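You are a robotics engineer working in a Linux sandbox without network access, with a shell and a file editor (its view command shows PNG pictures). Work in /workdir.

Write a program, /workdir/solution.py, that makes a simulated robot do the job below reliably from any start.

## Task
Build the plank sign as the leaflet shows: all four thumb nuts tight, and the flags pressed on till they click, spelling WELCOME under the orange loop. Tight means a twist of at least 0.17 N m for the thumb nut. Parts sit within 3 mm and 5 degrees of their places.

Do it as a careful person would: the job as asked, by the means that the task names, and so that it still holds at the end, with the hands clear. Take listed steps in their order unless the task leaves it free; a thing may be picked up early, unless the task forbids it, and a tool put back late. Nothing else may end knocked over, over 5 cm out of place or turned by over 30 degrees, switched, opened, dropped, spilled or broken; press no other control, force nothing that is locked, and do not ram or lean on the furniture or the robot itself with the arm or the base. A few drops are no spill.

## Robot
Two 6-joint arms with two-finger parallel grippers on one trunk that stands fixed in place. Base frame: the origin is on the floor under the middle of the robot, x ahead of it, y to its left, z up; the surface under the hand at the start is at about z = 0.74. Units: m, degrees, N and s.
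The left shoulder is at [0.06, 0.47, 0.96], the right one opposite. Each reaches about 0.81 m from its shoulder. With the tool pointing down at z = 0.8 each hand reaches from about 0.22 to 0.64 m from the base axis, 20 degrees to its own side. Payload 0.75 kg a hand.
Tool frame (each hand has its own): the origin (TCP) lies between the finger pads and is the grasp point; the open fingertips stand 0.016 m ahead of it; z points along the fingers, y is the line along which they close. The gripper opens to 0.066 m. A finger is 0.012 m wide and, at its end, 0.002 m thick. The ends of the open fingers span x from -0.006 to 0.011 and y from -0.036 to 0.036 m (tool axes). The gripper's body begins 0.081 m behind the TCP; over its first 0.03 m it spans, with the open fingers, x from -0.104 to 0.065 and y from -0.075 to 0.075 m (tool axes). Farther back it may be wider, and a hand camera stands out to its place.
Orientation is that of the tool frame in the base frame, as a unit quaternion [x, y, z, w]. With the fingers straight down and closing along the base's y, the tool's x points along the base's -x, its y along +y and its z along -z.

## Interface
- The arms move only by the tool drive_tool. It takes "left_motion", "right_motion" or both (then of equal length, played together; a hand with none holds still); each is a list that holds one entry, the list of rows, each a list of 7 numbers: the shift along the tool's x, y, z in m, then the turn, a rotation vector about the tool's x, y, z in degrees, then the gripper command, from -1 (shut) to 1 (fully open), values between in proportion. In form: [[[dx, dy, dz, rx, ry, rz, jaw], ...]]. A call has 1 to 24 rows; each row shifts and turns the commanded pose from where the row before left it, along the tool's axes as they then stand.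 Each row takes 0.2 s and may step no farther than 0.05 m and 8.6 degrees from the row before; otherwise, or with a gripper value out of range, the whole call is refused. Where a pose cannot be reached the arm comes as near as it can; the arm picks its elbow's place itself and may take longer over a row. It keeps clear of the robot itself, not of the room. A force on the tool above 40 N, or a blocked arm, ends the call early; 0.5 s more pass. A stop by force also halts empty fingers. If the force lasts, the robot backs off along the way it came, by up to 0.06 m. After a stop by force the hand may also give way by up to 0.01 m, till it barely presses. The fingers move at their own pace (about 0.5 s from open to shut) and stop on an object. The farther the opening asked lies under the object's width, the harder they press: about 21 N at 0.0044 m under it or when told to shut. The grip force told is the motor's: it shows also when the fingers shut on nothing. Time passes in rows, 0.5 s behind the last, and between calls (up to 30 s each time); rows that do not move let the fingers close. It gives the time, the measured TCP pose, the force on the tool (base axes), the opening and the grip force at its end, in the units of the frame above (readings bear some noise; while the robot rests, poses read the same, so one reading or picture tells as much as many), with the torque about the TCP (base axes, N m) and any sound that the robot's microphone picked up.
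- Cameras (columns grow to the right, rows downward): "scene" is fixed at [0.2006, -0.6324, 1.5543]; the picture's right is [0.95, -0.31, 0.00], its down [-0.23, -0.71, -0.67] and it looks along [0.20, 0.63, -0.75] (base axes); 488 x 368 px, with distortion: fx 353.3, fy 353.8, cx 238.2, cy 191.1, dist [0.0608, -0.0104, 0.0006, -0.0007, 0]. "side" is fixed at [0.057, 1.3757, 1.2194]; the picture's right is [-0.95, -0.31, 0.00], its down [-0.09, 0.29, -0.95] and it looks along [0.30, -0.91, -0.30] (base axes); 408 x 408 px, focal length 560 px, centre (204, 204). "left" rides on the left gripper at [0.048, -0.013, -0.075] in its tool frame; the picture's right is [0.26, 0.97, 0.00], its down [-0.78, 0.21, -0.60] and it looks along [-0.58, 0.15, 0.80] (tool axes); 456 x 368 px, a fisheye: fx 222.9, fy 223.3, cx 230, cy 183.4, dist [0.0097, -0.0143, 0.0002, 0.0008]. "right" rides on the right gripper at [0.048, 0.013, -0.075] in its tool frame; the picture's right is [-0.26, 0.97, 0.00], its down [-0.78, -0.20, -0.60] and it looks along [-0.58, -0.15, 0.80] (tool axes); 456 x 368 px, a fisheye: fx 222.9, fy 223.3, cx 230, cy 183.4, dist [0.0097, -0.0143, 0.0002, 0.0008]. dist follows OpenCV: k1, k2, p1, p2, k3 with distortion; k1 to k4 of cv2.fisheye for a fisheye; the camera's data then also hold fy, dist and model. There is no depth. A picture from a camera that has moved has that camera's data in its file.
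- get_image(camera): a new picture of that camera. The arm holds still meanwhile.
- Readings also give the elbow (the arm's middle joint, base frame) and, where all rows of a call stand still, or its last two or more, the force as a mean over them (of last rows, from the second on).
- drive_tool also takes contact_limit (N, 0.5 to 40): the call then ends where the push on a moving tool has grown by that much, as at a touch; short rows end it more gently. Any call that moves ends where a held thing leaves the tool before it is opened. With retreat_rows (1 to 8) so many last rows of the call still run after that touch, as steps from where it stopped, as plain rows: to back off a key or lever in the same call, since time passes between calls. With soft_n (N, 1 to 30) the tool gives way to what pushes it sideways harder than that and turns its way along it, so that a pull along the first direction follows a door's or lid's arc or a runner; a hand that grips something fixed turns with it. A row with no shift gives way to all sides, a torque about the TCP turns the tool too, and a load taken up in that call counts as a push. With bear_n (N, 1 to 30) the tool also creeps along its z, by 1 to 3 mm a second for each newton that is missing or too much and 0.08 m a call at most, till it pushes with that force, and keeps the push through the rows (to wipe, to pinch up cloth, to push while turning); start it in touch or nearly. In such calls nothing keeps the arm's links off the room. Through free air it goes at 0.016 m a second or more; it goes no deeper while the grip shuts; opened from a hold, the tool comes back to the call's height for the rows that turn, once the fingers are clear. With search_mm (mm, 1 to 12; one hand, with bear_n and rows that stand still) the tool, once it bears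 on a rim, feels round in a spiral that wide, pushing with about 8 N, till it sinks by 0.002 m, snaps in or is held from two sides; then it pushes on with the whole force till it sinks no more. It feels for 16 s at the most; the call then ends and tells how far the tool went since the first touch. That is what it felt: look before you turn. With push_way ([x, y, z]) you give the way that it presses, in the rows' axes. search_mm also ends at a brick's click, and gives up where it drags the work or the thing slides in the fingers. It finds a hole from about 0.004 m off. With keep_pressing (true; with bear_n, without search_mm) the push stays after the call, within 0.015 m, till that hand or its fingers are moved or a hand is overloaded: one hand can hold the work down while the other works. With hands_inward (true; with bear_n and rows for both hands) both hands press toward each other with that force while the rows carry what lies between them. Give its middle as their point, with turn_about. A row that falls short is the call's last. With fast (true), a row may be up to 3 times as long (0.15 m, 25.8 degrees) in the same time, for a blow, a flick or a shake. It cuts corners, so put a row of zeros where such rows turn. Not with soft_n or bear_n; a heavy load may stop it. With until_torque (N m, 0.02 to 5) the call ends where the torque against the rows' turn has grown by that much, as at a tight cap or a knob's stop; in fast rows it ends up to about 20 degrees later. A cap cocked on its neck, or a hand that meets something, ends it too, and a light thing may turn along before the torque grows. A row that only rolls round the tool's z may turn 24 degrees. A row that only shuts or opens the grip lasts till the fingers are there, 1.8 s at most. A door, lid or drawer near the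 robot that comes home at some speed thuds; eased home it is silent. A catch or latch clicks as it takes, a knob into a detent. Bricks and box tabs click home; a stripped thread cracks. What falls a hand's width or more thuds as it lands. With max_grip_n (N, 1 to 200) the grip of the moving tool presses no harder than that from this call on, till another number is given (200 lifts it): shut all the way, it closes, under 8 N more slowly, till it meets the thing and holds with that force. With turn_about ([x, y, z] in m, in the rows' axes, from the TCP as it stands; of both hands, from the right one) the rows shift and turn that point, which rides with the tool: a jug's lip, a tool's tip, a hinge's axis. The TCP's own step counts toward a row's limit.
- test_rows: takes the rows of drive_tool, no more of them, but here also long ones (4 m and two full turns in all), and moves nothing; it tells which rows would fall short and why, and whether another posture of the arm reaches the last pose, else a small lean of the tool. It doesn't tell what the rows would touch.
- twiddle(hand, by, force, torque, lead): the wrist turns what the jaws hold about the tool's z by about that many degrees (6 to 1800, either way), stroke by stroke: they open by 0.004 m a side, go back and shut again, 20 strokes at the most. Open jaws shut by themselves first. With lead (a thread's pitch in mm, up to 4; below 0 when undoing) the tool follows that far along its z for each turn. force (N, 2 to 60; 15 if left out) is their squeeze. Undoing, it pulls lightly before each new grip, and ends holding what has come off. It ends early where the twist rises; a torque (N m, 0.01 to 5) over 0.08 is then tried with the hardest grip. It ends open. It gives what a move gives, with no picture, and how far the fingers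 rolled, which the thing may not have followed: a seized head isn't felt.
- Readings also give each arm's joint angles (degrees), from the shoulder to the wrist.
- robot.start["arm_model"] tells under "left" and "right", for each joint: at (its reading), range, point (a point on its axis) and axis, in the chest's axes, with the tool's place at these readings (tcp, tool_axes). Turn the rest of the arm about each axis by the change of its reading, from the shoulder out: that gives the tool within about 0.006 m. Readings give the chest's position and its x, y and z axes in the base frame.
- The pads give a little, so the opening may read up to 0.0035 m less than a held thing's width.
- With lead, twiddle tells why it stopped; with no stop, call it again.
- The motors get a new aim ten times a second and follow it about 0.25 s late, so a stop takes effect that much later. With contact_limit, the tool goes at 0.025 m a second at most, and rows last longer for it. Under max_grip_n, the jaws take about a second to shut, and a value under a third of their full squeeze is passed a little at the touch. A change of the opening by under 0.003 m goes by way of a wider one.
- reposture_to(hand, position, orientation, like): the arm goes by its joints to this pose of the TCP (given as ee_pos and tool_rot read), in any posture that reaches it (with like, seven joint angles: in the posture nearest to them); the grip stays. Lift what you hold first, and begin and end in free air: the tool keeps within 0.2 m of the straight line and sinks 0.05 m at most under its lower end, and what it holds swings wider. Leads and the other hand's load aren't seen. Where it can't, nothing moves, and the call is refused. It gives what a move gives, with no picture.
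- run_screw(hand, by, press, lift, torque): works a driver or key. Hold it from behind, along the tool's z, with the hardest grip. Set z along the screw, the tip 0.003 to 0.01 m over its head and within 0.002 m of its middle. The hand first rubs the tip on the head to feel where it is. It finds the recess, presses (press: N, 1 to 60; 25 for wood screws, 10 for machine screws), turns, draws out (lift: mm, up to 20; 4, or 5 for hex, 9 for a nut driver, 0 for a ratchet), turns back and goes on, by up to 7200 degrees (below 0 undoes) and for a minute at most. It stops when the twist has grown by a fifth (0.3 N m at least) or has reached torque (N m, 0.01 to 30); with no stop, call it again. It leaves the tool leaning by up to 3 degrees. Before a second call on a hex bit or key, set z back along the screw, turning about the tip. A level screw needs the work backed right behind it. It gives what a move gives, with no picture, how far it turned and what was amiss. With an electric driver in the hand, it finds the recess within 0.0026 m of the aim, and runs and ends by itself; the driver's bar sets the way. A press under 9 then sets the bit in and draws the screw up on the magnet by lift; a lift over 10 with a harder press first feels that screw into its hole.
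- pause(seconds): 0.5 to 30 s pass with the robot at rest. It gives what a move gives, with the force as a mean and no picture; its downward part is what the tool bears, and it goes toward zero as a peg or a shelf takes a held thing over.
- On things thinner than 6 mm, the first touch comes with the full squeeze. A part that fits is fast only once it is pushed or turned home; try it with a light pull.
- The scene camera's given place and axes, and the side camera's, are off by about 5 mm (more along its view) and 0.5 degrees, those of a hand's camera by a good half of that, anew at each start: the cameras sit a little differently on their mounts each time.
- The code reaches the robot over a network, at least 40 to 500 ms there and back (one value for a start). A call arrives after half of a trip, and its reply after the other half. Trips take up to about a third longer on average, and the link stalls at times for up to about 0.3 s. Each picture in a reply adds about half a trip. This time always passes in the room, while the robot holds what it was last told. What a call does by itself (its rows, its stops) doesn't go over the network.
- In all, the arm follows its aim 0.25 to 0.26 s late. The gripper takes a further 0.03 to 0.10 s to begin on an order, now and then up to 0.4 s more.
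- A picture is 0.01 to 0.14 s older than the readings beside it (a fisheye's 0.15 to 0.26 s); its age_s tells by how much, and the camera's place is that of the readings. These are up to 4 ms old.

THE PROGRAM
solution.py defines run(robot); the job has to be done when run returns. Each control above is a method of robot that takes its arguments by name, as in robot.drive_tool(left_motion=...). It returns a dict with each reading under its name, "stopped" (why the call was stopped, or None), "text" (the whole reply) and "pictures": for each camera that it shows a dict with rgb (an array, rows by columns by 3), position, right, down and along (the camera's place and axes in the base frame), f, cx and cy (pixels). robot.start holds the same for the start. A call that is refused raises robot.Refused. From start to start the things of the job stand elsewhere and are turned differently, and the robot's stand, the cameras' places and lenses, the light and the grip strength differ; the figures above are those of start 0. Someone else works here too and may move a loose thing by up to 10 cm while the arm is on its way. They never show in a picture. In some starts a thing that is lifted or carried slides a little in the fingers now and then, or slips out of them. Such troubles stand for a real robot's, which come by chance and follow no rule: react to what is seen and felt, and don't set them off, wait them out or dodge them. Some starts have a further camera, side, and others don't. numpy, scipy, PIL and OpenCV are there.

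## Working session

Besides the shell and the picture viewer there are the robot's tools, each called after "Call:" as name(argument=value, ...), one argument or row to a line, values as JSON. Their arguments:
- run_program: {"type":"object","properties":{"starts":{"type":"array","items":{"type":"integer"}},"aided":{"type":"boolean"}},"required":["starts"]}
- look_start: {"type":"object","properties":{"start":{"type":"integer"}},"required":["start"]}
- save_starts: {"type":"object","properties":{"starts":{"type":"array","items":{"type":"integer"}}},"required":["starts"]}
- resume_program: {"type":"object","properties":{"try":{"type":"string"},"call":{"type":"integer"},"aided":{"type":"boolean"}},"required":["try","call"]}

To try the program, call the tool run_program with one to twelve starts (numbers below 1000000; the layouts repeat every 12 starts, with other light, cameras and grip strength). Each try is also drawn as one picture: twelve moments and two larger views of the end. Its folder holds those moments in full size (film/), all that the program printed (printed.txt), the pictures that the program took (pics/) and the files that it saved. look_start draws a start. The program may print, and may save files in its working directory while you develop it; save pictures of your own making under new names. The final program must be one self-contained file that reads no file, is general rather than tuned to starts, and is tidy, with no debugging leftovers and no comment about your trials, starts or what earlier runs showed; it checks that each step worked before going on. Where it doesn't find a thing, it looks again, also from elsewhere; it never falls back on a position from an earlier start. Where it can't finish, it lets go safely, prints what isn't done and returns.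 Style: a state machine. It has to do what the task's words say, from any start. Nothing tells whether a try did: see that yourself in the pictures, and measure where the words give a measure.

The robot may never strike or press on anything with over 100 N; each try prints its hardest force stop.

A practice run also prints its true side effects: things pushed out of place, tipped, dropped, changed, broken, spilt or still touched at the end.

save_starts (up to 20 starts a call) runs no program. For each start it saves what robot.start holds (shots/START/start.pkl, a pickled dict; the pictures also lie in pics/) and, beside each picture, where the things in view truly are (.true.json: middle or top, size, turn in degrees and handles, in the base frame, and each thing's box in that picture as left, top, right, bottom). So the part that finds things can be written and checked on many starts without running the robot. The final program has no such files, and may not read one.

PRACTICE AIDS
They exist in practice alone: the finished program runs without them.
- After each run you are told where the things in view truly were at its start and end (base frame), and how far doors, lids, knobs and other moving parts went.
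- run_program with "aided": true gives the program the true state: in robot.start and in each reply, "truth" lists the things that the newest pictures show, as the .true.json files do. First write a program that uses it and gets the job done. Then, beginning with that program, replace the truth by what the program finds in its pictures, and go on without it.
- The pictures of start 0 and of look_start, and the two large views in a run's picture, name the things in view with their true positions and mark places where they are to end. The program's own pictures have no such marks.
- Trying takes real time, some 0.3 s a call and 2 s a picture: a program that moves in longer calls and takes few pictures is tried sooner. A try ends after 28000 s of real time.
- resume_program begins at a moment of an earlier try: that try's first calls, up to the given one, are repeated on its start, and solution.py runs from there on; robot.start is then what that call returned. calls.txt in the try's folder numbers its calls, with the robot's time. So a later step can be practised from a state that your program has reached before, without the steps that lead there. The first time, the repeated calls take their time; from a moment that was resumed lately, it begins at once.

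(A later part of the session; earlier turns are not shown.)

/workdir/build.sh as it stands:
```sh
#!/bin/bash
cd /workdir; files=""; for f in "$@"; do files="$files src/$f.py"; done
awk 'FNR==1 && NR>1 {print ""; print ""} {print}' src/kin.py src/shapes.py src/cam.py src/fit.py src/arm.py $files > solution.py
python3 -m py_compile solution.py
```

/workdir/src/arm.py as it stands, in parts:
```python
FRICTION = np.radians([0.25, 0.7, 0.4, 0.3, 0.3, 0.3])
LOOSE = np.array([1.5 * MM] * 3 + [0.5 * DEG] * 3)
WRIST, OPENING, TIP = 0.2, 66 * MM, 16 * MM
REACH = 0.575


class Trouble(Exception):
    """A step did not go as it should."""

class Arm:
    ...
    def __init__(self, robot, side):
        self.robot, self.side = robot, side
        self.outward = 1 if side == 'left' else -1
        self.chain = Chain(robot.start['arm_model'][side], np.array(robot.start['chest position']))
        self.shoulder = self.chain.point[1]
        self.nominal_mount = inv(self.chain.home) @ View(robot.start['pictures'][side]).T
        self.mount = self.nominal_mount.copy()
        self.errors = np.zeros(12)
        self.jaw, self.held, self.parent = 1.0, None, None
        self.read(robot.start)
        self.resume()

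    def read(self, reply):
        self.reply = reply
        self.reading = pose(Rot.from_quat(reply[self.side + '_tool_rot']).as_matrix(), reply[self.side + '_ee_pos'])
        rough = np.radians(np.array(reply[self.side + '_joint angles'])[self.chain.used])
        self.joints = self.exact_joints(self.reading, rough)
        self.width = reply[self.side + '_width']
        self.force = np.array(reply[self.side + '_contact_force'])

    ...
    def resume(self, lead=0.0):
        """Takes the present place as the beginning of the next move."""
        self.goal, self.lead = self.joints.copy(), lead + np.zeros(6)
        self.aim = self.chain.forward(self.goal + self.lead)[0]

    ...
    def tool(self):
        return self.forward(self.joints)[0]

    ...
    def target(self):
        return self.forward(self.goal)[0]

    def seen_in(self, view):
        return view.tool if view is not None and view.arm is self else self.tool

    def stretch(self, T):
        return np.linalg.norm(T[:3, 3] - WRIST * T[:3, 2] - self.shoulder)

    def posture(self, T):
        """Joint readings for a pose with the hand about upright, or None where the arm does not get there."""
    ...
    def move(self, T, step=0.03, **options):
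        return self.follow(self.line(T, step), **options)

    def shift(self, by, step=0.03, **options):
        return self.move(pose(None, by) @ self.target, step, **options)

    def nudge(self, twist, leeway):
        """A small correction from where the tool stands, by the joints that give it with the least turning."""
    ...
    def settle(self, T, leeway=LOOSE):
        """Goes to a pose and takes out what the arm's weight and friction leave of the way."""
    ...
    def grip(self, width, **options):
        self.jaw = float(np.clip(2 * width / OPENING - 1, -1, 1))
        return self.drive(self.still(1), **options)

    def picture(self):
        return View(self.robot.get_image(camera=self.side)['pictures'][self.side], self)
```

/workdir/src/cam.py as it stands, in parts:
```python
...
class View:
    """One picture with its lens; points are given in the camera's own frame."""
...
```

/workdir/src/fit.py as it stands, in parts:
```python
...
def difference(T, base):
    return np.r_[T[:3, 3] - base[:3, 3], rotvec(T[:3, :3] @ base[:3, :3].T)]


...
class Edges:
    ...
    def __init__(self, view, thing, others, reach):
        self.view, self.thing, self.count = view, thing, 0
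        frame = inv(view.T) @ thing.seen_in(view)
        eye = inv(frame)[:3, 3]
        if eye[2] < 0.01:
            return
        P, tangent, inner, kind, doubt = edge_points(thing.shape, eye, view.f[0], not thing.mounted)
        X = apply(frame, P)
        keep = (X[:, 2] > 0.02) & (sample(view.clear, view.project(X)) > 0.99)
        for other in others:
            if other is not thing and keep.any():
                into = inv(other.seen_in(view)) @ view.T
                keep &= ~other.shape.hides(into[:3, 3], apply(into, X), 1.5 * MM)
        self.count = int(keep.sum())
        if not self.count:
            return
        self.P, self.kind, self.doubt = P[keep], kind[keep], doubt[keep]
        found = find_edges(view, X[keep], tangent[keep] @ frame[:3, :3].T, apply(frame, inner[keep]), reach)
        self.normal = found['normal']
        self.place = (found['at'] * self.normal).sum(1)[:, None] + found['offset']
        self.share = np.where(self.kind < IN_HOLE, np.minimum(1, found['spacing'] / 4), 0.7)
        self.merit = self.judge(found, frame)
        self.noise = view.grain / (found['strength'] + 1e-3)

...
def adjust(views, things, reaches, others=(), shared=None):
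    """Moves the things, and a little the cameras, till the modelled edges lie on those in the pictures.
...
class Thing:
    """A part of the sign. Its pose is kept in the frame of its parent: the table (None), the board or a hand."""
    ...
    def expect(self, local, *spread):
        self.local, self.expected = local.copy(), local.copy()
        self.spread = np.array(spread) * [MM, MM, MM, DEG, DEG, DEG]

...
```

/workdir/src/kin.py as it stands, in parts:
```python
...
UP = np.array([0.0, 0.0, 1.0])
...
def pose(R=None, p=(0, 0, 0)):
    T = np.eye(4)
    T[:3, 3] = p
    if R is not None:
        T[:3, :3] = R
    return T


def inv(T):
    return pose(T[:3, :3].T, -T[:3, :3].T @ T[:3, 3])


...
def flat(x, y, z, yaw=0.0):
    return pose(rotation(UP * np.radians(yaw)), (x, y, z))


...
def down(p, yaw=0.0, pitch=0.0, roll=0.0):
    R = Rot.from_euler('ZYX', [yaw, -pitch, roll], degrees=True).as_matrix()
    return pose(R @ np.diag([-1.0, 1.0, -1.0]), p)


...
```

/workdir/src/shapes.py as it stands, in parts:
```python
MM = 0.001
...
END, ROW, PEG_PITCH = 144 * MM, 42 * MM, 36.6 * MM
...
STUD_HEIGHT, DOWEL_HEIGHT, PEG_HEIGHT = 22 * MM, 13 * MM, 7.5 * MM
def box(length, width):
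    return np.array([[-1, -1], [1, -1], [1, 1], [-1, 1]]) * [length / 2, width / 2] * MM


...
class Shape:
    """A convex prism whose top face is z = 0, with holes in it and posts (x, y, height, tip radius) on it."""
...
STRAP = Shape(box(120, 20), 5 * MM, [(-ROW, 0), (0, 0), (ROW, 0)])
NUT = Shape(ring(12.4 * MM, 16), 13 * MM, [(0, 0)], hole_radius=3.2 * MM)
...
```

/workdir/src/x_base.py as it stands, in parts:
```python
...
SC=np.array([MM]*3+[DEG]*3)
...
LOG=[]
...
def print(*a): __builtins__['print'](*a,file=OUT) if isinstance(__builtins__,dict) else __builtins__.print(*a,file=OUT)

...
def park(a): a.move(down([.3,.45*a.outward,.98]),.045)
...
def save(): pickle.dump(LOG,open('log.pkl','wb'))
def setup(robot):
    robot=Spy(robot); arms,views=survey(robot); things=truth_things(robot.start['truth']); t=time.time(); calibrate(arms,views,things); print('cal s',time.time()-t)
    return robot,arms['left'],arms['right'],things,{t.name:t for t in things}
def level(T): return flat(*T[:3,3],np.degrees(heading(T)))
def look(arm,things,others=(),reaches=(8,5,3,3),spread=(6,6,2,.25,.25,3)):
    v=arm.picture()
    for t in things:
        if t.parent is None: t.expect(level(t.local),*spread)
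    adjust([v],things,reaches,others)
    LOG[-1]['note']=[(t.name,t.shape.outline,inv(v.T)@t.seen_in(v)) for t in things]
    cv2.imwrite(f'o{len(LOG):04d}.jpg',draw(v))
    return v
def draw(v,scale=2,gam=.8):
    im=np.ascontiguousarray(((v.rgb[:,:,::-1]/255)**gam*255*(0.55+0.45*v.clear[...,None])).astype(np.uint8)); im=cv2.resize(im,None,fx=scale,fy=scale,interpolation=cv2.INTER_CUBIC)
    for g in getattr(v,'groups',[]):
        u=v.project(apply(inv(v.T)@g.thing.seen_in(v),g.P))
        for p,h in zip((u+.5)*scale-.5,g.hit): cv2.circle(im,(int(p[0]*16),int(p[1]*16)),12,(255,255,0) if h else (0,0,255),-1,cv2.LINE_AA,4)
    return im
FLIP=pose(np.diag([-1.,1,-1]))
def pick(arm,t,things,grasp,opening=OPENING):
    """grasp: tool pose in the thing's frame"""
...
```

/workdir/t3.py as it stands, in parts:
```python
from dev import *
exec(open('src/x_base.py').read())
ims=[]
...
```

View /workdir/v/a.png

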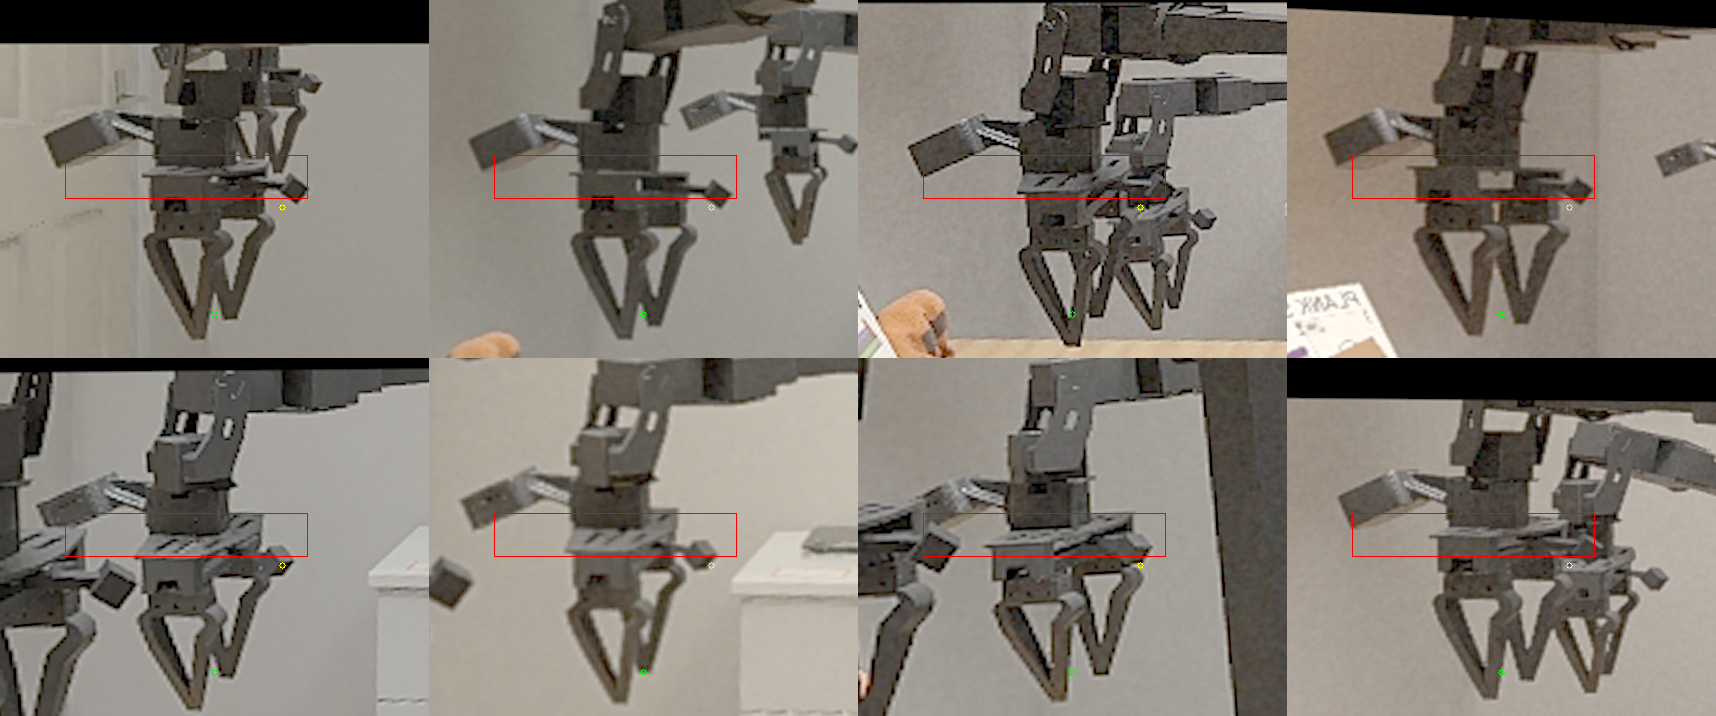

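```bash
cd /workdir && python3 - <<'EOF'
s=open('src/arm.py').read()
s=s.replace("np.radians([0.25, 0.7, 0.4, 0.3, 0.3, 0.3])","np.radians([0.09, 0.7, 0.2, 0.06, 0.05, 0.05])")
s=s.replace('''        return View(self.robot.get_image(camera=self.side)['pictures'][self.side], self)''','''        view = View(self.robot.get_image(camera=self.side)['pictures'][self.side], self)
        self.joints = view.joints
        return view''')
s=s.replace('''        self.read(robot.start)
''','''        self.bodies = [Thing('hand', shape, pose(FLIP[:3, :3], (x, 0, z))) for shape, x, z in HAND_BODIES]
        for body in self.bodies:
            body.parent = self
        self.read(robot.start)
''').replace("REACH = 0.575\n","""REACH = 0.575
FLIP = down((0, 0, 0))
HAND_BODIES = [(Shape(box(34, 76), 0.040), 0.004, -0.024), (Shape(box(56, 124), 0.056), 0.0, -0.080),
               (Shape(box(190, 150), 0.080), -0.03, -0.155)]
""")
open('src/arm.py','w').write(s)
s=open('src/x_base.py').read()
a=s.index("def look("); b=s.index("def draw(")
s=s[:a]+'''def look(arm,things,others=(),reaches=(8,5,3,3),spread=(6,6,2,.25,.25,3),watcher=None):
    v=arm.picture(); vs=[v]
    if watcher: vs.append(watcher.picture()); vs[1].spread=SC*[5,5,4,.4,.4,.6]
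    for t in things:
        if t.parent is None: t.expect(level(t.local),*spread)
    adjust(vs,things,reaches,list(others)+arm.bodies)
    cv2.imwrite(f'o{len(LOG):04d}.jpg',np.hstack([draw(v) for v in vs]))
    return v
'''+s[b:]
s=s.replace("FLIP=pose(np.diag([-1.,1,-1]))\n","")
open('src/x_base.py','w').write(s)
s=open('src/fit.py').read()
s=s.replace("if other is not thing and keep.any():","if other is not thing and keep.any() and not (other.name == 'hand' and other.parent is view.arm):")
open('src/fit.py','w').write(s)
EOF
cat > src/x5.py <<'EOF'
FINE=SC*[.35,.35,.8,.3,.3,.1]
def grasp_of(depth,yaw=0,tilt=0,x=3.5*MM): return pose(None,(0,0,-depth))@down((0,0,0),yaw,tilt)@pose(None,(-x,0,-TIP))
def choose(arms,t,dest,grasps):
    best=None
    for a in arms:
        for g in grasps:
            qs=[a.posture(pose(None,UP*h)@T@g) for T in (level(t.T),dest) for h in (0,.06)]
            if all(q is not None for q in qs):
                c=max(abs(q[5]) for q in qs)/20+max(a.stretch(T@g) for T in (t.T,dest))
                if best is None or c<best[0]: best=(c,a,g)
    return best[1:] if best else (None,None)
def lift_(a,t,things,g,opening=OPENING):
    rel=pick(a,t,things,g,opening)
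    rel[1,3]=0
    t.expect(rel,1.5,.7,1,1,1,3 if t.shape is not NUT else .01)
    a.shift(UP*(.81-t.T[2,3]+t.shape.height-.008)); look(a,[t],things); print('in hand',round(t.match,2),difference(t.local,inv(g))/SC,t.error/SC)
def align(a,t,B,things,seat,h,watcher=None,lee=FINE):
    mounted=[p for p in things if p.parent is B]
    want=lambda h: level(B.T)@pose(None,UP*h)@seat@inv(t.local)
    a.move(want(.81-(B.T@seat)[2,3]+t.shape.height-.008)); look(a,[B,t]+mounted,things,(14,8,4,3),watcher=watcher)
    a.move(want(h+.004))
    for i in range(10):
        v=look(a,[B,t]+mounted,things,watcher=watcher)
        e=difference(B.T@pose(None,UP*h)@seat@inv(t.local),v.tool)
        print(' ',i,round(B.match,2),round(t.match,2),'err',e/SC)
        if (np.abs(e)<lee*1.6).all(): break
        a.nudge(e,lee)
    a.resume(a.lead)
def sink(a,t,B,things,seat,steps,watcher=None):
    T0=a.tool; mounted=[p for p in things if p.parent is B]
    for d in steps:
        a.shift(-UP*d*MM,.001); v=look(a,[B,t]+mounted,things,watcher=watcher)
        print('  down',d,difference(a.tool,T0)[:3]/MM,a.force,'rel',difference(inv(B.T)@t.seen_in(v),seat)/SC)
    return difference(inv(B.T)@t.seen_in(v),seat)
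def leave(a,t,B,things,seat,width):
    a.grip(width); t.parent=B; a.held=None; t.expect(seat,1,1,3,1,.5,2); t.mounted=True
    a.shift(UP*.045); a.grip(OPENING); mounted=[p for p in things if p.parent is B]
    look(a,[B]+mounted,things); print('placed',t.name,round(t.match,2),difference(t.local,seat)/SC); t.expect(t.local,.3,.3,.3,.1,.1,.3)
def run(robot):
    try: go(robot)
    finally: save()
def go(robot):
    robot,L,R,things,N=setup(robot)
    B=N['sign backing board']
    goal=flat(.35,.06,.754,90)
    a,g=choose((L,R),B,goal,[pose(None,(s*END,k*ROW/2,0))@grasp_of(-3*MM,y) for s in(-1,1) for k in(-1,1) for y in (0,180)])
    rel=pick(a,B,things,g); B.parent=None; a.held=None
    T=goal@g; T[2,3]=a.target[2,3]; a.move(T,.008); print('dragged',a.force,a.width); a.grip(OPENING); B.local=level(a.tool@rel); a.shift(UP*.06); look(a,[B],things,(14,8,4,3)); print('board',B.match,difference(B.T,goal)/SC); park(a)
    for name,y,top in (('purple plank',ROW,STUD_HEIGHT),('black plank',0,DOWEL_HEIGHT),('green plank',-ROW,STUD_HEIGHT)):
        P=N[name]; seat=flat(0,y,8*MM); a,g=choose([L],P,B.T@seat,[grasp_of(6*MM,y) for y in (0,180)])
        R.move(down([B.T[0,3]+.045,B.T[1,3]-.235,.86],0,-10))
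        lift_(L,P,things,g); align(L,P,B,things,seat,top+.002,R)
        r=sink(L,P,B,things,seat,(4,3,3),R)
        if r[2]>top-.003: print('NOT IN'); L.shift(UP*.02); return
        L.shift(-UP*max(r[2]-(.001 if y>0 else .008),0),.003); leave(L,P,B,things,seat,.05)
    park(R)
    straps=[t for t in things if t.shape is STRAP]
    for P,s in zip(straps,(1,-1)):
        seat=flat(s*END,0,13*MM,90); G=[grasp_of(4.5*MM,y) for y in (0,180)]
        a,g=choose([L],P,B.T@seat,G)
        if a is None:
            mid=flat(B.T[0,3]-.042,0,.754+.013,90)
            a,g=choose([L],P,mid,G); lift_(L,P,things,g,.04); L.move(pose(None,UP*.04)@mid@inv(P.local)); look(L,[B]+[p for p in things if p.parent is B],things)
            mid=flat(B.T[0,3]-.042,0,B.T[2,3]+.013,90); L.settle(pose(None,UP*.001)@mid@inv(P.local)); L.grip(.035); P.local=mid; P.parent=None; L.shift(UP*.06); park(L)
            a,g=choose([R],P,B.T@seat,G)
        lift_(a,P,things,g,.04); align(a,P,B,things,seat,.011,lee=SC*[.35,.35,.8,.4,.4,.3]); r=sink(a,P,B,things,seat,(4,3,3))
        if r[2]>.006: print('NOT IN'); a.shift(UP*.02); return
        leave(a,P,B,things,seat,.03)
    park(L)
    nuts=sorted([t for t in things if t.shape is NUT],key=lambda t:R.stretch(t.T@FLIP))
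    for P,k in zip(nuts,(1,-1)):
        seat=flat(-END,k*ROW,26*MM); P.local=flat(*P.T[:3,3],-90)
        a,g=choose([R],P,B.T@seat@flat(0,0,0,180),[grasp_of(10*MM,y,0,0) for y in (90,)]); seat=seat@flat(0,0,0,180)
        lift_(a,P,things,g,.045); align(a,P,B,things,seat,.011,lee=SC*[.3,.3,.8,.3,.3,3]); r=sink(a,P,B,things,seat,(2,2,2))
        for n in range(3):
            T0=a.tool; r=robot.twiddle(hand=a.side,by=1800,force=15,torque=.22,lead=1.0); a.read(r); a.resume(); print('twiddled',difference(a.tool,T0)/SC,a.width,a.force)
            if 'tight' in r['text'] or 'rose' in r['text'] or r['stopped']: break
        leave(a,P,B,things,seat,.04)
    for name,k in (('orange letter flag',-3),('cream letter flag',-2),('purple letter flag',-1)):
        P=N[name]; seat=flat(k*PEG_PITCH,0,20*MM); a,g=choose([R],P,B.T@seat,[grasp_of(8*MM,y) for y in (90,-90)])
        if a is None: print('skip',name); continue
        lift_(a,P,things,g); align(a,P,B,things,seat,.0095,lee=SC*[.35,.35,.8,.4,.4,.6]); r=sink(a,P,B,things,seat,(4,3,3,3,3)); a.shift(UP*.005)
        leave(a,P,B,things,seat,.056)
    park(R); robot.get_image(camera='scene')
EOF
./build.sh x_base x5
```

```text
(no output)
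```

Call:
run_program(
  starts=[5],
  aided=true,
)

```text
start 5: the program crashed; ended at 538 s after 441 calls; force stops 3, the hardest at 46 N; side effects: none; picture: runs/012_start5/film.png
truly, at the start (base frame, m): sign backing board middle [0.481, 0.051, 0.758], turned 43.0 degrees; purple plank middle [0.473, 0.361, 0.76], turned 5.0 degrees; black plank middle [0.475, 0.43, 0.764], turned 5.0 degrees; green plank middle [0.479, 0.293, 0.76], turned 5.0 degrees; end strap middle [0.386, 0.483, 0.758], turned -85.0 degrees; end strap middle [0.545, 0.499, 0.758], turned -85.0 degrees; thumb nut middle [0.375, -0.347, 0.75], turned -66.0 degrees; thumb nut middle [0.556, -0.319, 0.75], turned -139.0 degrees; thumb nut middle [0.317, -0.22, 0.75], turned -58.0 degrees; thumb nut middle [0.397, -0.184, 0.75], turned 9.0 degrees; orange letter flag middle [0.446, -0.464, 0.746], turned -48.0 degrees; cream letter flag middle [0.45, -0.341, 0.75], turned -168.0 degrees; purple letter flag middle [0.468, -0.185, 0.75], turned 10.0 degrees; green letter flag middle [0.264, -0.157, 0.746], turned -154.0 degrees; yellow letter flag middle [0.483, -0.277, 0.75], turned -93.0 degrees; pink letter flag middle [0.304, -0.395, 0.746], turned -104.0 degrees
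truly, at the end (base frame, m): sign backing board middle [0.469, 0.042, 0.758], turned 42.0 degrees; purple plank middle [0.348, 0.096, 0.744], turned 72.0 degrees; black plank middle [0.396, 0.106, 0.759], turned 72.0 degrees; green plank middle [0.433, 0.085, 0.758], turned 72.0 degrees; end strap middle [0.436, 0.234, 0.761], turned 72.0 degrees; end strap middle [0.326, 0.004, 0.75], turned -19.0 degrees; thumb nut middle [0.296, -0.022, 0.755], turned -130.0 degrees; thumb nut middle [0.556, -0.32, 0.75], turned -139.0 degrees; thumb nut middle [0.387, -0.056, 0.769], turned 75.0 degrees; thumb nut middle [0.397, -0.185, 0.75], turned 9.0 degrees; orange letter flag middle [0.446, -0.464, 0.746], turned -48.0 degrees; cream letter flag middle [0.451, -0.342, 0.75], turned -168.0 degrees; purple letter flag middle [0.467, -0.186, 0.75], turned 10.0 degrees; green letter flag middle [0.264, -0.157, 0.746], turned -154.0 degrees; yellow letter flag middle [0.483, -0.278, 0.75], turned -93.0 degrees; pink letter flag middle [0.304, -0.395, 0.746], turned -104.0 degrees
Traceback (most recent call last):
  File "solution.py", line 818, in run
    try: go(robot)
         ~~^^^^^^^
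  File "solution.py", line 856, in go
    leave(a,P,B,things,seat,.04)
    ~~~~~^^^^^^^^^^^^^^^^^^^^^^^
  File "solution.py", line 815, in leave
    a.shift(UP*.045); a.grip(OPENING); mounted=[p for p in things if p.parent is B]
    ~~~~~~~^^^^^^^^^
  File "solution.py", line 649, in shift
    return self.move(pose(None, by) @ self.target, step, **options)
           ~~~~~~~~~^^^^^^^^^^^^^^^^^^^^^^^^^^^^^^^^^^^^^^^^^^^^^^^
  File "solution.py", line 646, in move
    return self.follow(self.line(T, step), **options)
                       ~~~~~~~~~^^^^^^^^^
  File "solution.py", line 603, in line
    raise Trouble(f'the {self.side} hand does not reach {T[:3, 3].round(3)}')
<run_path>.Trouble: the right hand does not reach [ 0.39 -0.05  0.84]
```

```bash
cd /workdir && for d in $(ls -d runs/* | tail -1); do echo $d; cut -c1-330 $d/out.txt | grep -v '^pick\|^at grasp'; done
```

```text
runs/012_start5
left mount [-4.44  2.47  3.71] [-0.94  0.24 -0.16  2.73  2.19  0.64] [ 7.9   4.34  3.03 -0.93 -0.37 -0.84]
right mount [-2.69 -0.74 -0.3 ] [-0.05  0.32 -0.3  -0.14 -1.13  3.76] [-5.05 -1.12  2.21 -0.41  0.98 -0.34]
[('sign b', 0.96), ('purple', 0.96), ('black ', 0.9), ('green ', 0.97), ('end st', 0.97), ('end st', 0.97), ('thumb ', 0.86), ('thumb ', 0.89), ('thumb ', 0.93), ('thumb ', 0.96), ('orange', 0.97), ('cream ', 1.0), ('purple', 1.0), ('green ', 0.98), ('yellow', 0.98), ('pink l', 0.94)]
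cal s 6.737478494644165
width 0.0472 26.4 [-0.54 -1.   -0.18  0.07 -0.13  0.14]
  > drive_tool  | stopped in row 8 (right hand): the held thing left the tool; the commanded pose is now the measured one
dragged [-6.3 -7.3  0.5] 0.0
board 0.5559979509729422 [ 47.15   5.11   4.12   0.16   0.13 -14.58]
width 0.0396 25.8 [-1.03  0.02 -1.16  0.25  0.13  0.06]
in hand 0.98 [-0.5   0.46 -1.5   0.59  0.18  0.06] [0.73 0.05 0.17 0.68 0.09 0.03]
  0 0.55 1.0 err [-1.41  2.37 -0.72 -0.88  0.88 -0.84]
  1 0.52 1.0 err [ 1.05  2.96  2.41 -1.17 -0.01 -0.39]
  2 0.52 1.0 err [-0.49  4.5   1.02 -1.04 -0.32 -0.41]
  3 0.47 0.99 err [-0.    2.07 -1.18 -0.66  0.23 -0.26]
  4 0.58 0.99 err [-0.58  3.47 -0.88 -0.64 -0.29  0.77]
  5 0.43 1.0 err [ 0.2   1.82 -1.78 -0.37 -0.35 -0.55]
  6 0.5 1.0 err [-1.94  1.25 -0.53 -0.48 -0.45 -1.37]
  7 0.49 0.99 err [ 0.53  1.31 -2.75 -0.01 -0.02 -0.34]
  8 0.49 0.98 err [ 0.33  2.02 -1.97 -0.01  0.2  -0.06]
  9 0.55 0.99 err [ 1.23  3.34 -2.12 -0.09  0.35 -0.38]
  down 4 [-0.85 -0.07 -5.07] [-0.9  0.   3.1] rel [ 1.22  0.98 19.63  0.43 -0.56 -0.37]
  down 3 [-0.53  0.31 -7.09] [-0.3  0.4  2.6] rel [ 0.2   0.01 18.03  0.31 -0.47  0.8 ]
  down 3 [ -0.62   0.99 -10.4 ] [-1.9  3.3  3. ] rel [ 1.44 -0.18 14.6   0.57 -0.67  1.39]
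placed purple plank 0.93 [-0.11  0.08 -8.45  0.17  0.23  1.64]
width 0.0396 26.2 [ 0.26  0.44 -0.76 -0.08 -0.12  0.01]
in hand 0.96 [ 0.34  0.4  -0.98  0.01  0.04  0.17] [0.11 0.03 0.11 0.32 0.05 0.03]
  0 0.59 0.93 err [-1.11 -6.04 -1.85  2.98 -1.35  0.31]
  1 0.59 0.93 err [ 0.43 -0.38  1.68  3.19 -0.97 -0.4 ]
  2 0.55 0.92 err [-1.01  1.69 -0.73  1.14 -0.11  0.33]
  3 0.61 0.93 err [ 0.55  2.62 -1.18  1.02  0.01 -0.24]
  4 0.56 0.94 err [-0.16  1.3  -0.39  0.33  0.18 -0.39]
  5 0.64 0.93 err [ 0.23  0.22  0.43 -0.15  0.38 -0.31]
  6 0.62 0.94 err [-0.69 -0.57  0.16 -0.12 -0.12 -0.51]
  7 0.63 0.93 err [-1.42 -2.63  1.15 -0.57 -0.27  0.08]
  8 0.61 0.94 err [-1.1  -2.25  1.64  0.22 -0.18 -0.04]
  9 0.56 0.93 err [-0.25 -1.93  1.72  0.34  0.16 -0.16]
  down 4 [ 0.59 -2.42 -2.01] [-0.5  3.8  3.2] rel [ 0.25 -1.3  14.02 -0.63  0.07 -0.26]
  down 3 [-0.35 -2.09 -4.06] [0.4 1.1 3.8] rel [ 1.12 -0.25 11.96 -0.62  0.19  0.18]
  down 3 [-0.84 -1.96 -7.89] [-1.8  3.8  3.9] rel [-0.37 -0.58  8.97 -0.34  0.09  0.2 ]
placed black plank 0.97 [-1.16 -0.12 -0.2  -2.45  1.32  0.39]
width 0.0396 25.9 [-0.93 -0.2  -0.46 -0.06  0.18 -0.04]
in hand 1.0 [-1.32  0.35 -0.19 -0.31  0.09  0.1 ] [0.69 0.05 0.15 0.61 0.09 0.03]
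  0 0.79 0.99 err [-0.89  0.42 -0.86 -1.02 -1.16 -0.2 ]
  1 0.74 1.0 err [ 0.22 -1.13  2.94 -1.04 -1.21 -0.04]
  2 0.78 1.0 err [ 0.86 -1.09  3.48 -0.6  -0.95 -0.17]
  3 0.78 0.99 err [ 0.06 -0.16 -0.17 -0.3  -0.48  0.03]
  down 4 [-1.93  0.25 -3.28] [ 3.8 -3.1  0.6] rel [ 0.67  3.1  20.46  0.09 -0.36 -0.48]
  down 3 [-1.54 -0.11 -3.69] [-4.3  3.   3.7] rel [ 0.42  2.66 20.13 -0.03 -0.33 -0.53]
  down 3 [-1.37 -0.3  -6.2 ] [-4.4  5.1  2.9] rel [-1.32  2.51 17.76 -0.02 -0.39 -0.67]
placed green plank 0.96 [0.15 1.28 2.7  0.11 1.01 0.61]
width 0.0188 25.9 [ 0.19  0.49  0.12 -0.2   0.09 -0.04]
in hand 0.84 [ 0.32  0.14 -0.78 -0.17  0.44  0.17] [0.11 0.05 0.13 0.82 0.19 0.06]
  0 0.73 1.0 err [ 2.92  0.7  -1.15 -1.64  0.2  -0.81]
  1 0.75 0.99 err [-0.01 -0.08  0.66 -1.22  0.11 -0.12]
  2 0.7 0.96 err [ 0.03  1.09  0.81 -0.72  0.44 -0.28]
  3 0.63 0.99 err [ 0.27 -0.57  1.25 -0.78  0.34 -0.43]
  4 0.69 0.98 err [ 0.57 -0.81  1.16 -0.34 -0.16  0.18]
  5 0.69 0.96 err [ 0.48 -0.4   0.68 -0.33 -0.16 -0.03]
  down 4 [-0.1  -0.08 -4.25] [-3.   2.5  2.1] rel [ 0.48  0.36  6.9   0.34 -0.23 -0.09]
  down 3 [-1.18  0.73 -7.68] [-3.7  2.5  4.1] rel [-0.18  2.04  3.62  0.51 -0.16  0.01]
  down 3 [-0.95  0.83 -9.61] [-3.6  1.5  4.5] rel [-0.04  2.2   1.15  0.33  0.17  0.21]
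placed end strap 1.0 [-0.06  1.68  0.69  0.91  0.01  0.64]
width 0.0188 26.3 [-1.4  -0.25  0.37 -0.02  0.19 -0.11]
in hand 0.89 [-1.3   0.18 -0.55  0.34  0.35  0.24] [0.08 0.05 0.13 0.75 0.17 0.06]
  > drive_tool  | stopped in row 2 (left hand): the force on the tool passed its limit at 40 N (the readings are from after the stop); the commanded pose is now the measured one
  > drive_tool  | stopped in row 2 (right hand): the force on the tool passed its limit at 46 N (the readings are from after the stop); the commanded pose is now the measured one
width 0.0 20.6 [ 3.73  0.38 12.6   0.13 -0.33  0.17]
in hand 0.3 [ 0.79 -0.43 12.53 -0.19 -0.04  1.73] [0.16 0.19 0.68 0.99 0.83 0.28]
  0 0.76 0.26 err [-1.82 -1.51 -3.63 -0.53  0.26 -0.91]
  1 0.75 0.34 err [-0.53  0.25 -0.3   0.24  0.86  0.4 ]
  2 0.8 0.4 err [ 2.02  3.7   2.53  0.45 -0.58  0.15]
  3 0.74 0.24 err [-0.75  0.21  2.21  0.01 -0.28 -0.2 ]
  4 0.63 0.36 err [-0.3  -1.63  1.36  0.08 -0.09  1.64]
  5 0.8 0.31 err [-0.6  -0.69  0.83  0.64  0.87  0.83]
  6 0.81 0.35 err [-0.82 -0.54  1.77  0.05 -0.01  0.56]
  7 0.87 0.37 err [-0.29  4.04  0.1   0.64  0.35  0.97]
  8 0.96 0.27 err [ 0.08  2.67  0.32  0.32 -0.62 -1.47]
  9 0.83 0.21 err [ 0.07 -5.9  -0.35 -1.12 -0.65  0.76]
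  down 4 [-1.28 -0.34 -5.59] [-3.1 -5.3  3.1] rel [-0.84  1.58  3.36  0.35  0.17 -3.09]
  down 3 [-1.25 -0.36 -5.72] [-1.6 -2.1  8.7] rel [-2.96  2.44  3.96  0.81  0.26 -2.15]
  down 3 [-1.22 -0.23 -5.73] [-1.6 -2.5 11.9] rel [-3.67  2.79  3.33  0.97  0.33 -1.32]
  > drive_tool  | stopped in row 1 (right hand): the force on the tool passed its limit at 40 N (the readings are from after the stop); the commanded pose is now the measured one
placed end strap 0.14 [-1.4  -1.72  3.2  -0.44  0.01 -0.87]
width 0.0224 25.9 [ 0.3  -0.9  -1.46 -0.17  0.06  0.09]
in hand 0.52 [ 0.32 -0.12 -1.68  0.06 -0.83  0.32] [0.27 0.2  0.49 0.88 0.67 0.01]
  0 0.9 0.95 err [-4.07  5.04  0.78  0.85  0.05  0.75]
  1 0.81 0.96 err [-0.12  0.97  2.78  0.5   0.8   0.67]
  2 0.65 0.93 err [ 1.31 -1.08 -0.46  0.05 -0.61  1.2 ]
  3 0.7 0.96 err [-0.07  0.63  1.41 -0.39  0.16  1.02]
  4 0.72 0.85 err [-0.11 -0.31 -1.91  0.08 -0.21  1.13]
  5 0.64 0.92 err [-0.78 -1.07 -3.07  0.15  0.05  1.19]
  6 0.71 1.0 err [-0.06 -0.4  -2.02  0.3  -0.03  1.17]
  7 0.67 1.0 err [-0.57 -1.05  0.26  0.16 -0.04  1.2 ]
  8 0.64 1.0 err [ 0.68  1.36  2.15  0.44 -0.07  1.18]
  9 0.66 1.0 err [ 1.17  0.86  1.97  0.32 -0.08  1.1 ]
  down 2 [ 0.8  -0.06 -2.81] [ -6.5 -11.8   2.3] rel [-0.24 -0.27  7.48  0.11 -0.04 -1.27]
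  down 2 [ 0.75 -0.45 -3.81] [-4.  -6.7  2.7] rel [-0.45 -0.26  6.79  0.02  0.24 -1.25]
  down 2 [ 0.98 -0.29 -5.42] [-2.3 -4.7  3.6] rel [-0.1  -0.27  5.36 -0.07  0.16 -1.27]
  > twiddle  | the grip shut on nothing
twiddled [  2.    -0.95  -2.27  -0.39   0.19 -26.99] 0.0 [-1.9 -3.7  2. ]
placed thumb nut 0.45 [-0.75 -1.01  2.59 -0.21 -0.03  0.01]
width 0.023 26.0 [ 0.45  0.77 -0.37 -0.01 -0.08  0.43]
in hand 0.61 [-0.22  0.    0.12 -0.55  0.02 -0.14] [0.33 0.14 0.57 0.86 0.76 0.01]
  0 0.0 0.9 err [ 5.3   0.47 -0.41  0.23  0.25 -0.21]
  1 0.0 0.9 err [-0.24  1.32  0.64 -0.55  0.38  0.92]
  2 0.0 0.95 err [-0.93  0.3   0.35 -0.28  0.67  1.02]
  3 0.0 0.95 err [ 0.4  -0.52  0.61 -0.26  0.28  1.12]
  4 0.0 0.95 err [1.4  0.09 0.94 0.1  0.04 1.29]
  5 0.0 0.85 err [ 0.32 -0.55  0.14 -0.44 -0.29  1.39]
  6 0.0 0.9 err [-0.06 -0.32  0.22 -0.31  0.    1.36]
  down 2 [ 0.62 -0.85 -2.06] [-6.6 -7.8  1.6] rel [ 0.14 -1.67  8.88 -0.01  0.01 -0.93]
  down 2 [ 0.28 -1.37 -4.8 ] [ -9.1 -11.    1.6] rel [-0.48 -1.47  6.24  0.39  0.12 -0.9 ]
  down 2 [ 0.17 -1.41 -5.4 ] [-3.4 -4.9  3.6] rel [-0.47 -1.52  5.79 -0.12 -0.04 -0.89]
  > twiddle  | the arm has no room for the strokes
twiddled [   1.43   -2.06   -1.85   -2.08   -0.59 -107.79] 0.0224 [3.3 5.6 1. ]
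```

```bash
cd /workdir; ls; ls src runs; wc -l src/*; cat build.sh; cat src/kin.py src/shapes.py
```

```text
__pycache__
build.sh
cal1.py
cal2.py
cal3.py
cal4.py
cal5.py
dev.py
fing.py
geo1.py
geo2.py
geo3.py
geo4.py
geo5.py
lay.py
mont.py
pics
rect.py
runs
shots
solution.py
src
start0
t1.py
t2.py
t3.py
v
runs:
002_start7
003_start0
004_start0
005_start0
005_start2
005_start4
005_start7
005_start8
006_start7
008_start0
008_start4
008_start7
008_start8
009_start7
010_start0
010_start6
011_start0
011_start4
011_start7
012_start5

src:
arm.py
cam.py
e1.py
e2.py
e3.py
e_base.py
fit.py
kin.py
shapes.py
x1.py
x2.py
x3.py
x4.py
x5.py
x_base.py
  179 src/arm.py
   85 src/cam.py
   35 src/e1.py
   32 src/e2.py
   24 src/e3.py
   26 src/e_base.py
  279 src/fit.py
   84 src/kin.py
   50 src/shapes.py
   20 src/x1.py
   23 src/x2.py
   29 src/x3.py
    8 src/x4.py
   84 src/x5.py
   89 src/x_base.py
 1047 total
#!/bin/bash
cd /workdir; files=""; for f in "$@"; do files="$files src/$f.py"; done
awk 'FNR==1 && NR>1 {print ""; print ""} {print}' src/kin.py src/shapes.py src/cam.py src/fit.py src/arm.py $files > solution.py
python3 -m py_compile solution.py
import numpy as np
from scipy.spatial.transform import Rotation as Rot

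UP = np.array([0.0, 0.0, 1.0])


def unit(v):
    return np.asarray(v, float) / (np.linalg.norm(v) + 1e-12)


def rotation(vector):
    return Rot.from_rotvec(vector).as_matrix()


def rotvec(matrix):
    return Rot.from_matrix(matrix).as_rotvec()


def pose(R=None, p=(0, 0, 0)):
    T = np.eye(4)
    T[:3, 3] = p
    if R is not None:
        T[:3, :3] = R
    return T


def inv(T):
    return pose(T[:3, :3].T, -T[:3, :3].T @ T[:3, 3])


def apply(T, points):
    return np.asarray(points, float) @ T[:3, :3].T + T[:3, 3]


def flat(x, y, z, yaw=0.0):
    return pose(rotation(UP * np.radians(yaw)), (x, y, z))


def wrapped(angle):
    return (angle + np.pi) % (2 * np.pi) - np.pi


def heading(T):
    """The turn of a frame about the vertical, taken from its y axis."""
    return np.arctan2(-T[0, 1], T[1, 1])


def down(p, yaw=0.0, pitch=0.0, roll=0.0):
    R = Rot.from_euler('ZYX', [yaw, -pitch, roll], degrees=True).as_matrix()
    return pose(R @ np.diag([-1.0, 1.0, -1.0]), p)


class Chain:
    """Forward and inverse kinematics of one arm, from the robot's own model."""

    def __init__(self, model, chest):
        used = [i for i, (low, high) in enumerate(model['range']) if high > low]
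        self.used = used
        self.at = np.radians(np.array(model['at'])[used])
        self.range = np.radians(np.array(model['range'])[used])
        self.point = np.array(model['point'])[used] + chest
        self.axis = np.array([unit(model['axis'][i]) for i in used])
        self.home = pose(Rot.from_matrix(np.array(model['tool_axes']).T).as_matrix(), np.array(model['tcp']) + chest)

    def forward(self, q):
        T, points, axes = np.eye(4), [], []
        for R, point, axis in zip(rotation(self.axis * (q - self.at)[:, None]), self.point, self.axis):
            points.append(apply(T, point))
            axes.append(T[:3, :3] @ axis)
            T = T @ pose(R, point - R @ point)
        T = T @ self.home
        axes = np.array(axes)
        return T, np.vstack([np.cross(axes, T[:3, 3] - np.array(points)).T, axes.T])

    def inverse(self, T, q):
        q = q.copy()
        for _ in range(40):
            now, J = self.forward(q)
            e = np.r_[T[:3, 3] - now[:3, 3], rotvec(T[:3, :3] @ now[:3, :3].T)]
            if np.abs(e).max() < 1e-6:
                return q
            step = np.linalg.solve(J.T @ J + 1e-6 * np.eye(6), J.T @ e)
            q += step * min(1.0, 0.4 / np.abs(step).max())
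        return None
MM = 0.001
DEG = np.pi / 180
TABLE = 0.740
END, ROW, PEG_PITCH = 144 * MM, 42 * MM, 36.6 * MM
HOLE, POST = 3.5 * MM, 3.0 * MM
STUD_HEIGHT, DOWEL_HEIGHT, PEG_HEIGHT = 22 * MM, 13 * MM, 7.5 * MM


def box(length, width):
    return np.array([[-1, -1], [1, -1], [1, 1], [-1, 1]]) * [length / 2, width / 2] * MM


def ring(radius, count):
    turn = np.arange(count) * 2 * np.pi / count
    return radius * np.c_[np.cos(turn), np.sin(turn)]


class Shape:
    """A convex prism whose top face is z = 0, with holes in it and posts (x, y, height, tip radius) on it."""

    def __init__(self, outline, height, holes=(), posts=(), hole_radius=HOLE):
        self.outline, self.height = np.array(outline, float), height
        self.holes, self.posts, self.hole_radius = holes, posts, hole_radius
        self.sides = np.roll(self.outline, -1, 0) - self.outline
        self.lengths = np.linalg.norm(self.sides, axis=1)
        self.normals = np.c_[self.sides[:, 1], -self.sides[:, 0]] / self.lengths[:, None]
        self.offsets = (self.normals * self.outline).sum(1)
        self.radius = np.linalg.norm(self.outline, axis=1).max()

    def distance(self, points):
        return (np.asarray(points)[..., :2] @ self.normals.T - self.offsets).max(-1)

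    def hides(self, eye, points, margin):
        normals = np.vstack([np.c_[self.normals, np.zeros(len(self.normals))], UP, -UP])
        room = np.r_[self.offsets + margin, -0.7 * MM, self.height] - normals @ eye
        rate = (points - eye) @ normals.T
        t = room / np.where(np.abs(rate) < 1e-12, 1e-12, rate)
        return np.where(rate < 0, t, 0).max(1) < np.where(rate >= 0, t, 1).min(1).clip(max=1)


STUDS = [(x, y) for x in (-END, END) for y in (-ROW, ROW)]
PLANK_HOLES = [(-END, 0), (END, 0)]
BOARD = Shape(box(310, 120), 14 * MM, posts=[(x, y, STUD_HEIGHT, 2.5 * MM) for x, y in STUDS]
              + [(x, 0, DOWEL_HEIGHT, 2 * MM) for x in (-END, END)])
PLANK = Shape(box(314, 41), 8 * MM, PLANK_HOLES)
ARROW = Shape(np.array([[-157, -20.5], [157, -20.5], [174, 0], [157, 20.5], [-157, 20.5]]) * MM, 8 * MM, PLANK_HOLES,
              [(k * PEG_PITCH, 0, PEG_HEIGHT, 1.5 * MM) for k in range(-3, 4)])
STRAP = Shape(box(120, 20), 5 * MM, [(-ROW, 0), (0, 0), (ROW, 0)])
NUT = Shape(ring(12.4 * MM, 16), 13 * MM, [(0, 0)], hole_radius=3.2 * MM)
FLAG = Shape(np.array([[-16, 23], [-16, -11], [0, -23], [16, -11], [16, 23]]) * MM, 12 * MM)
```

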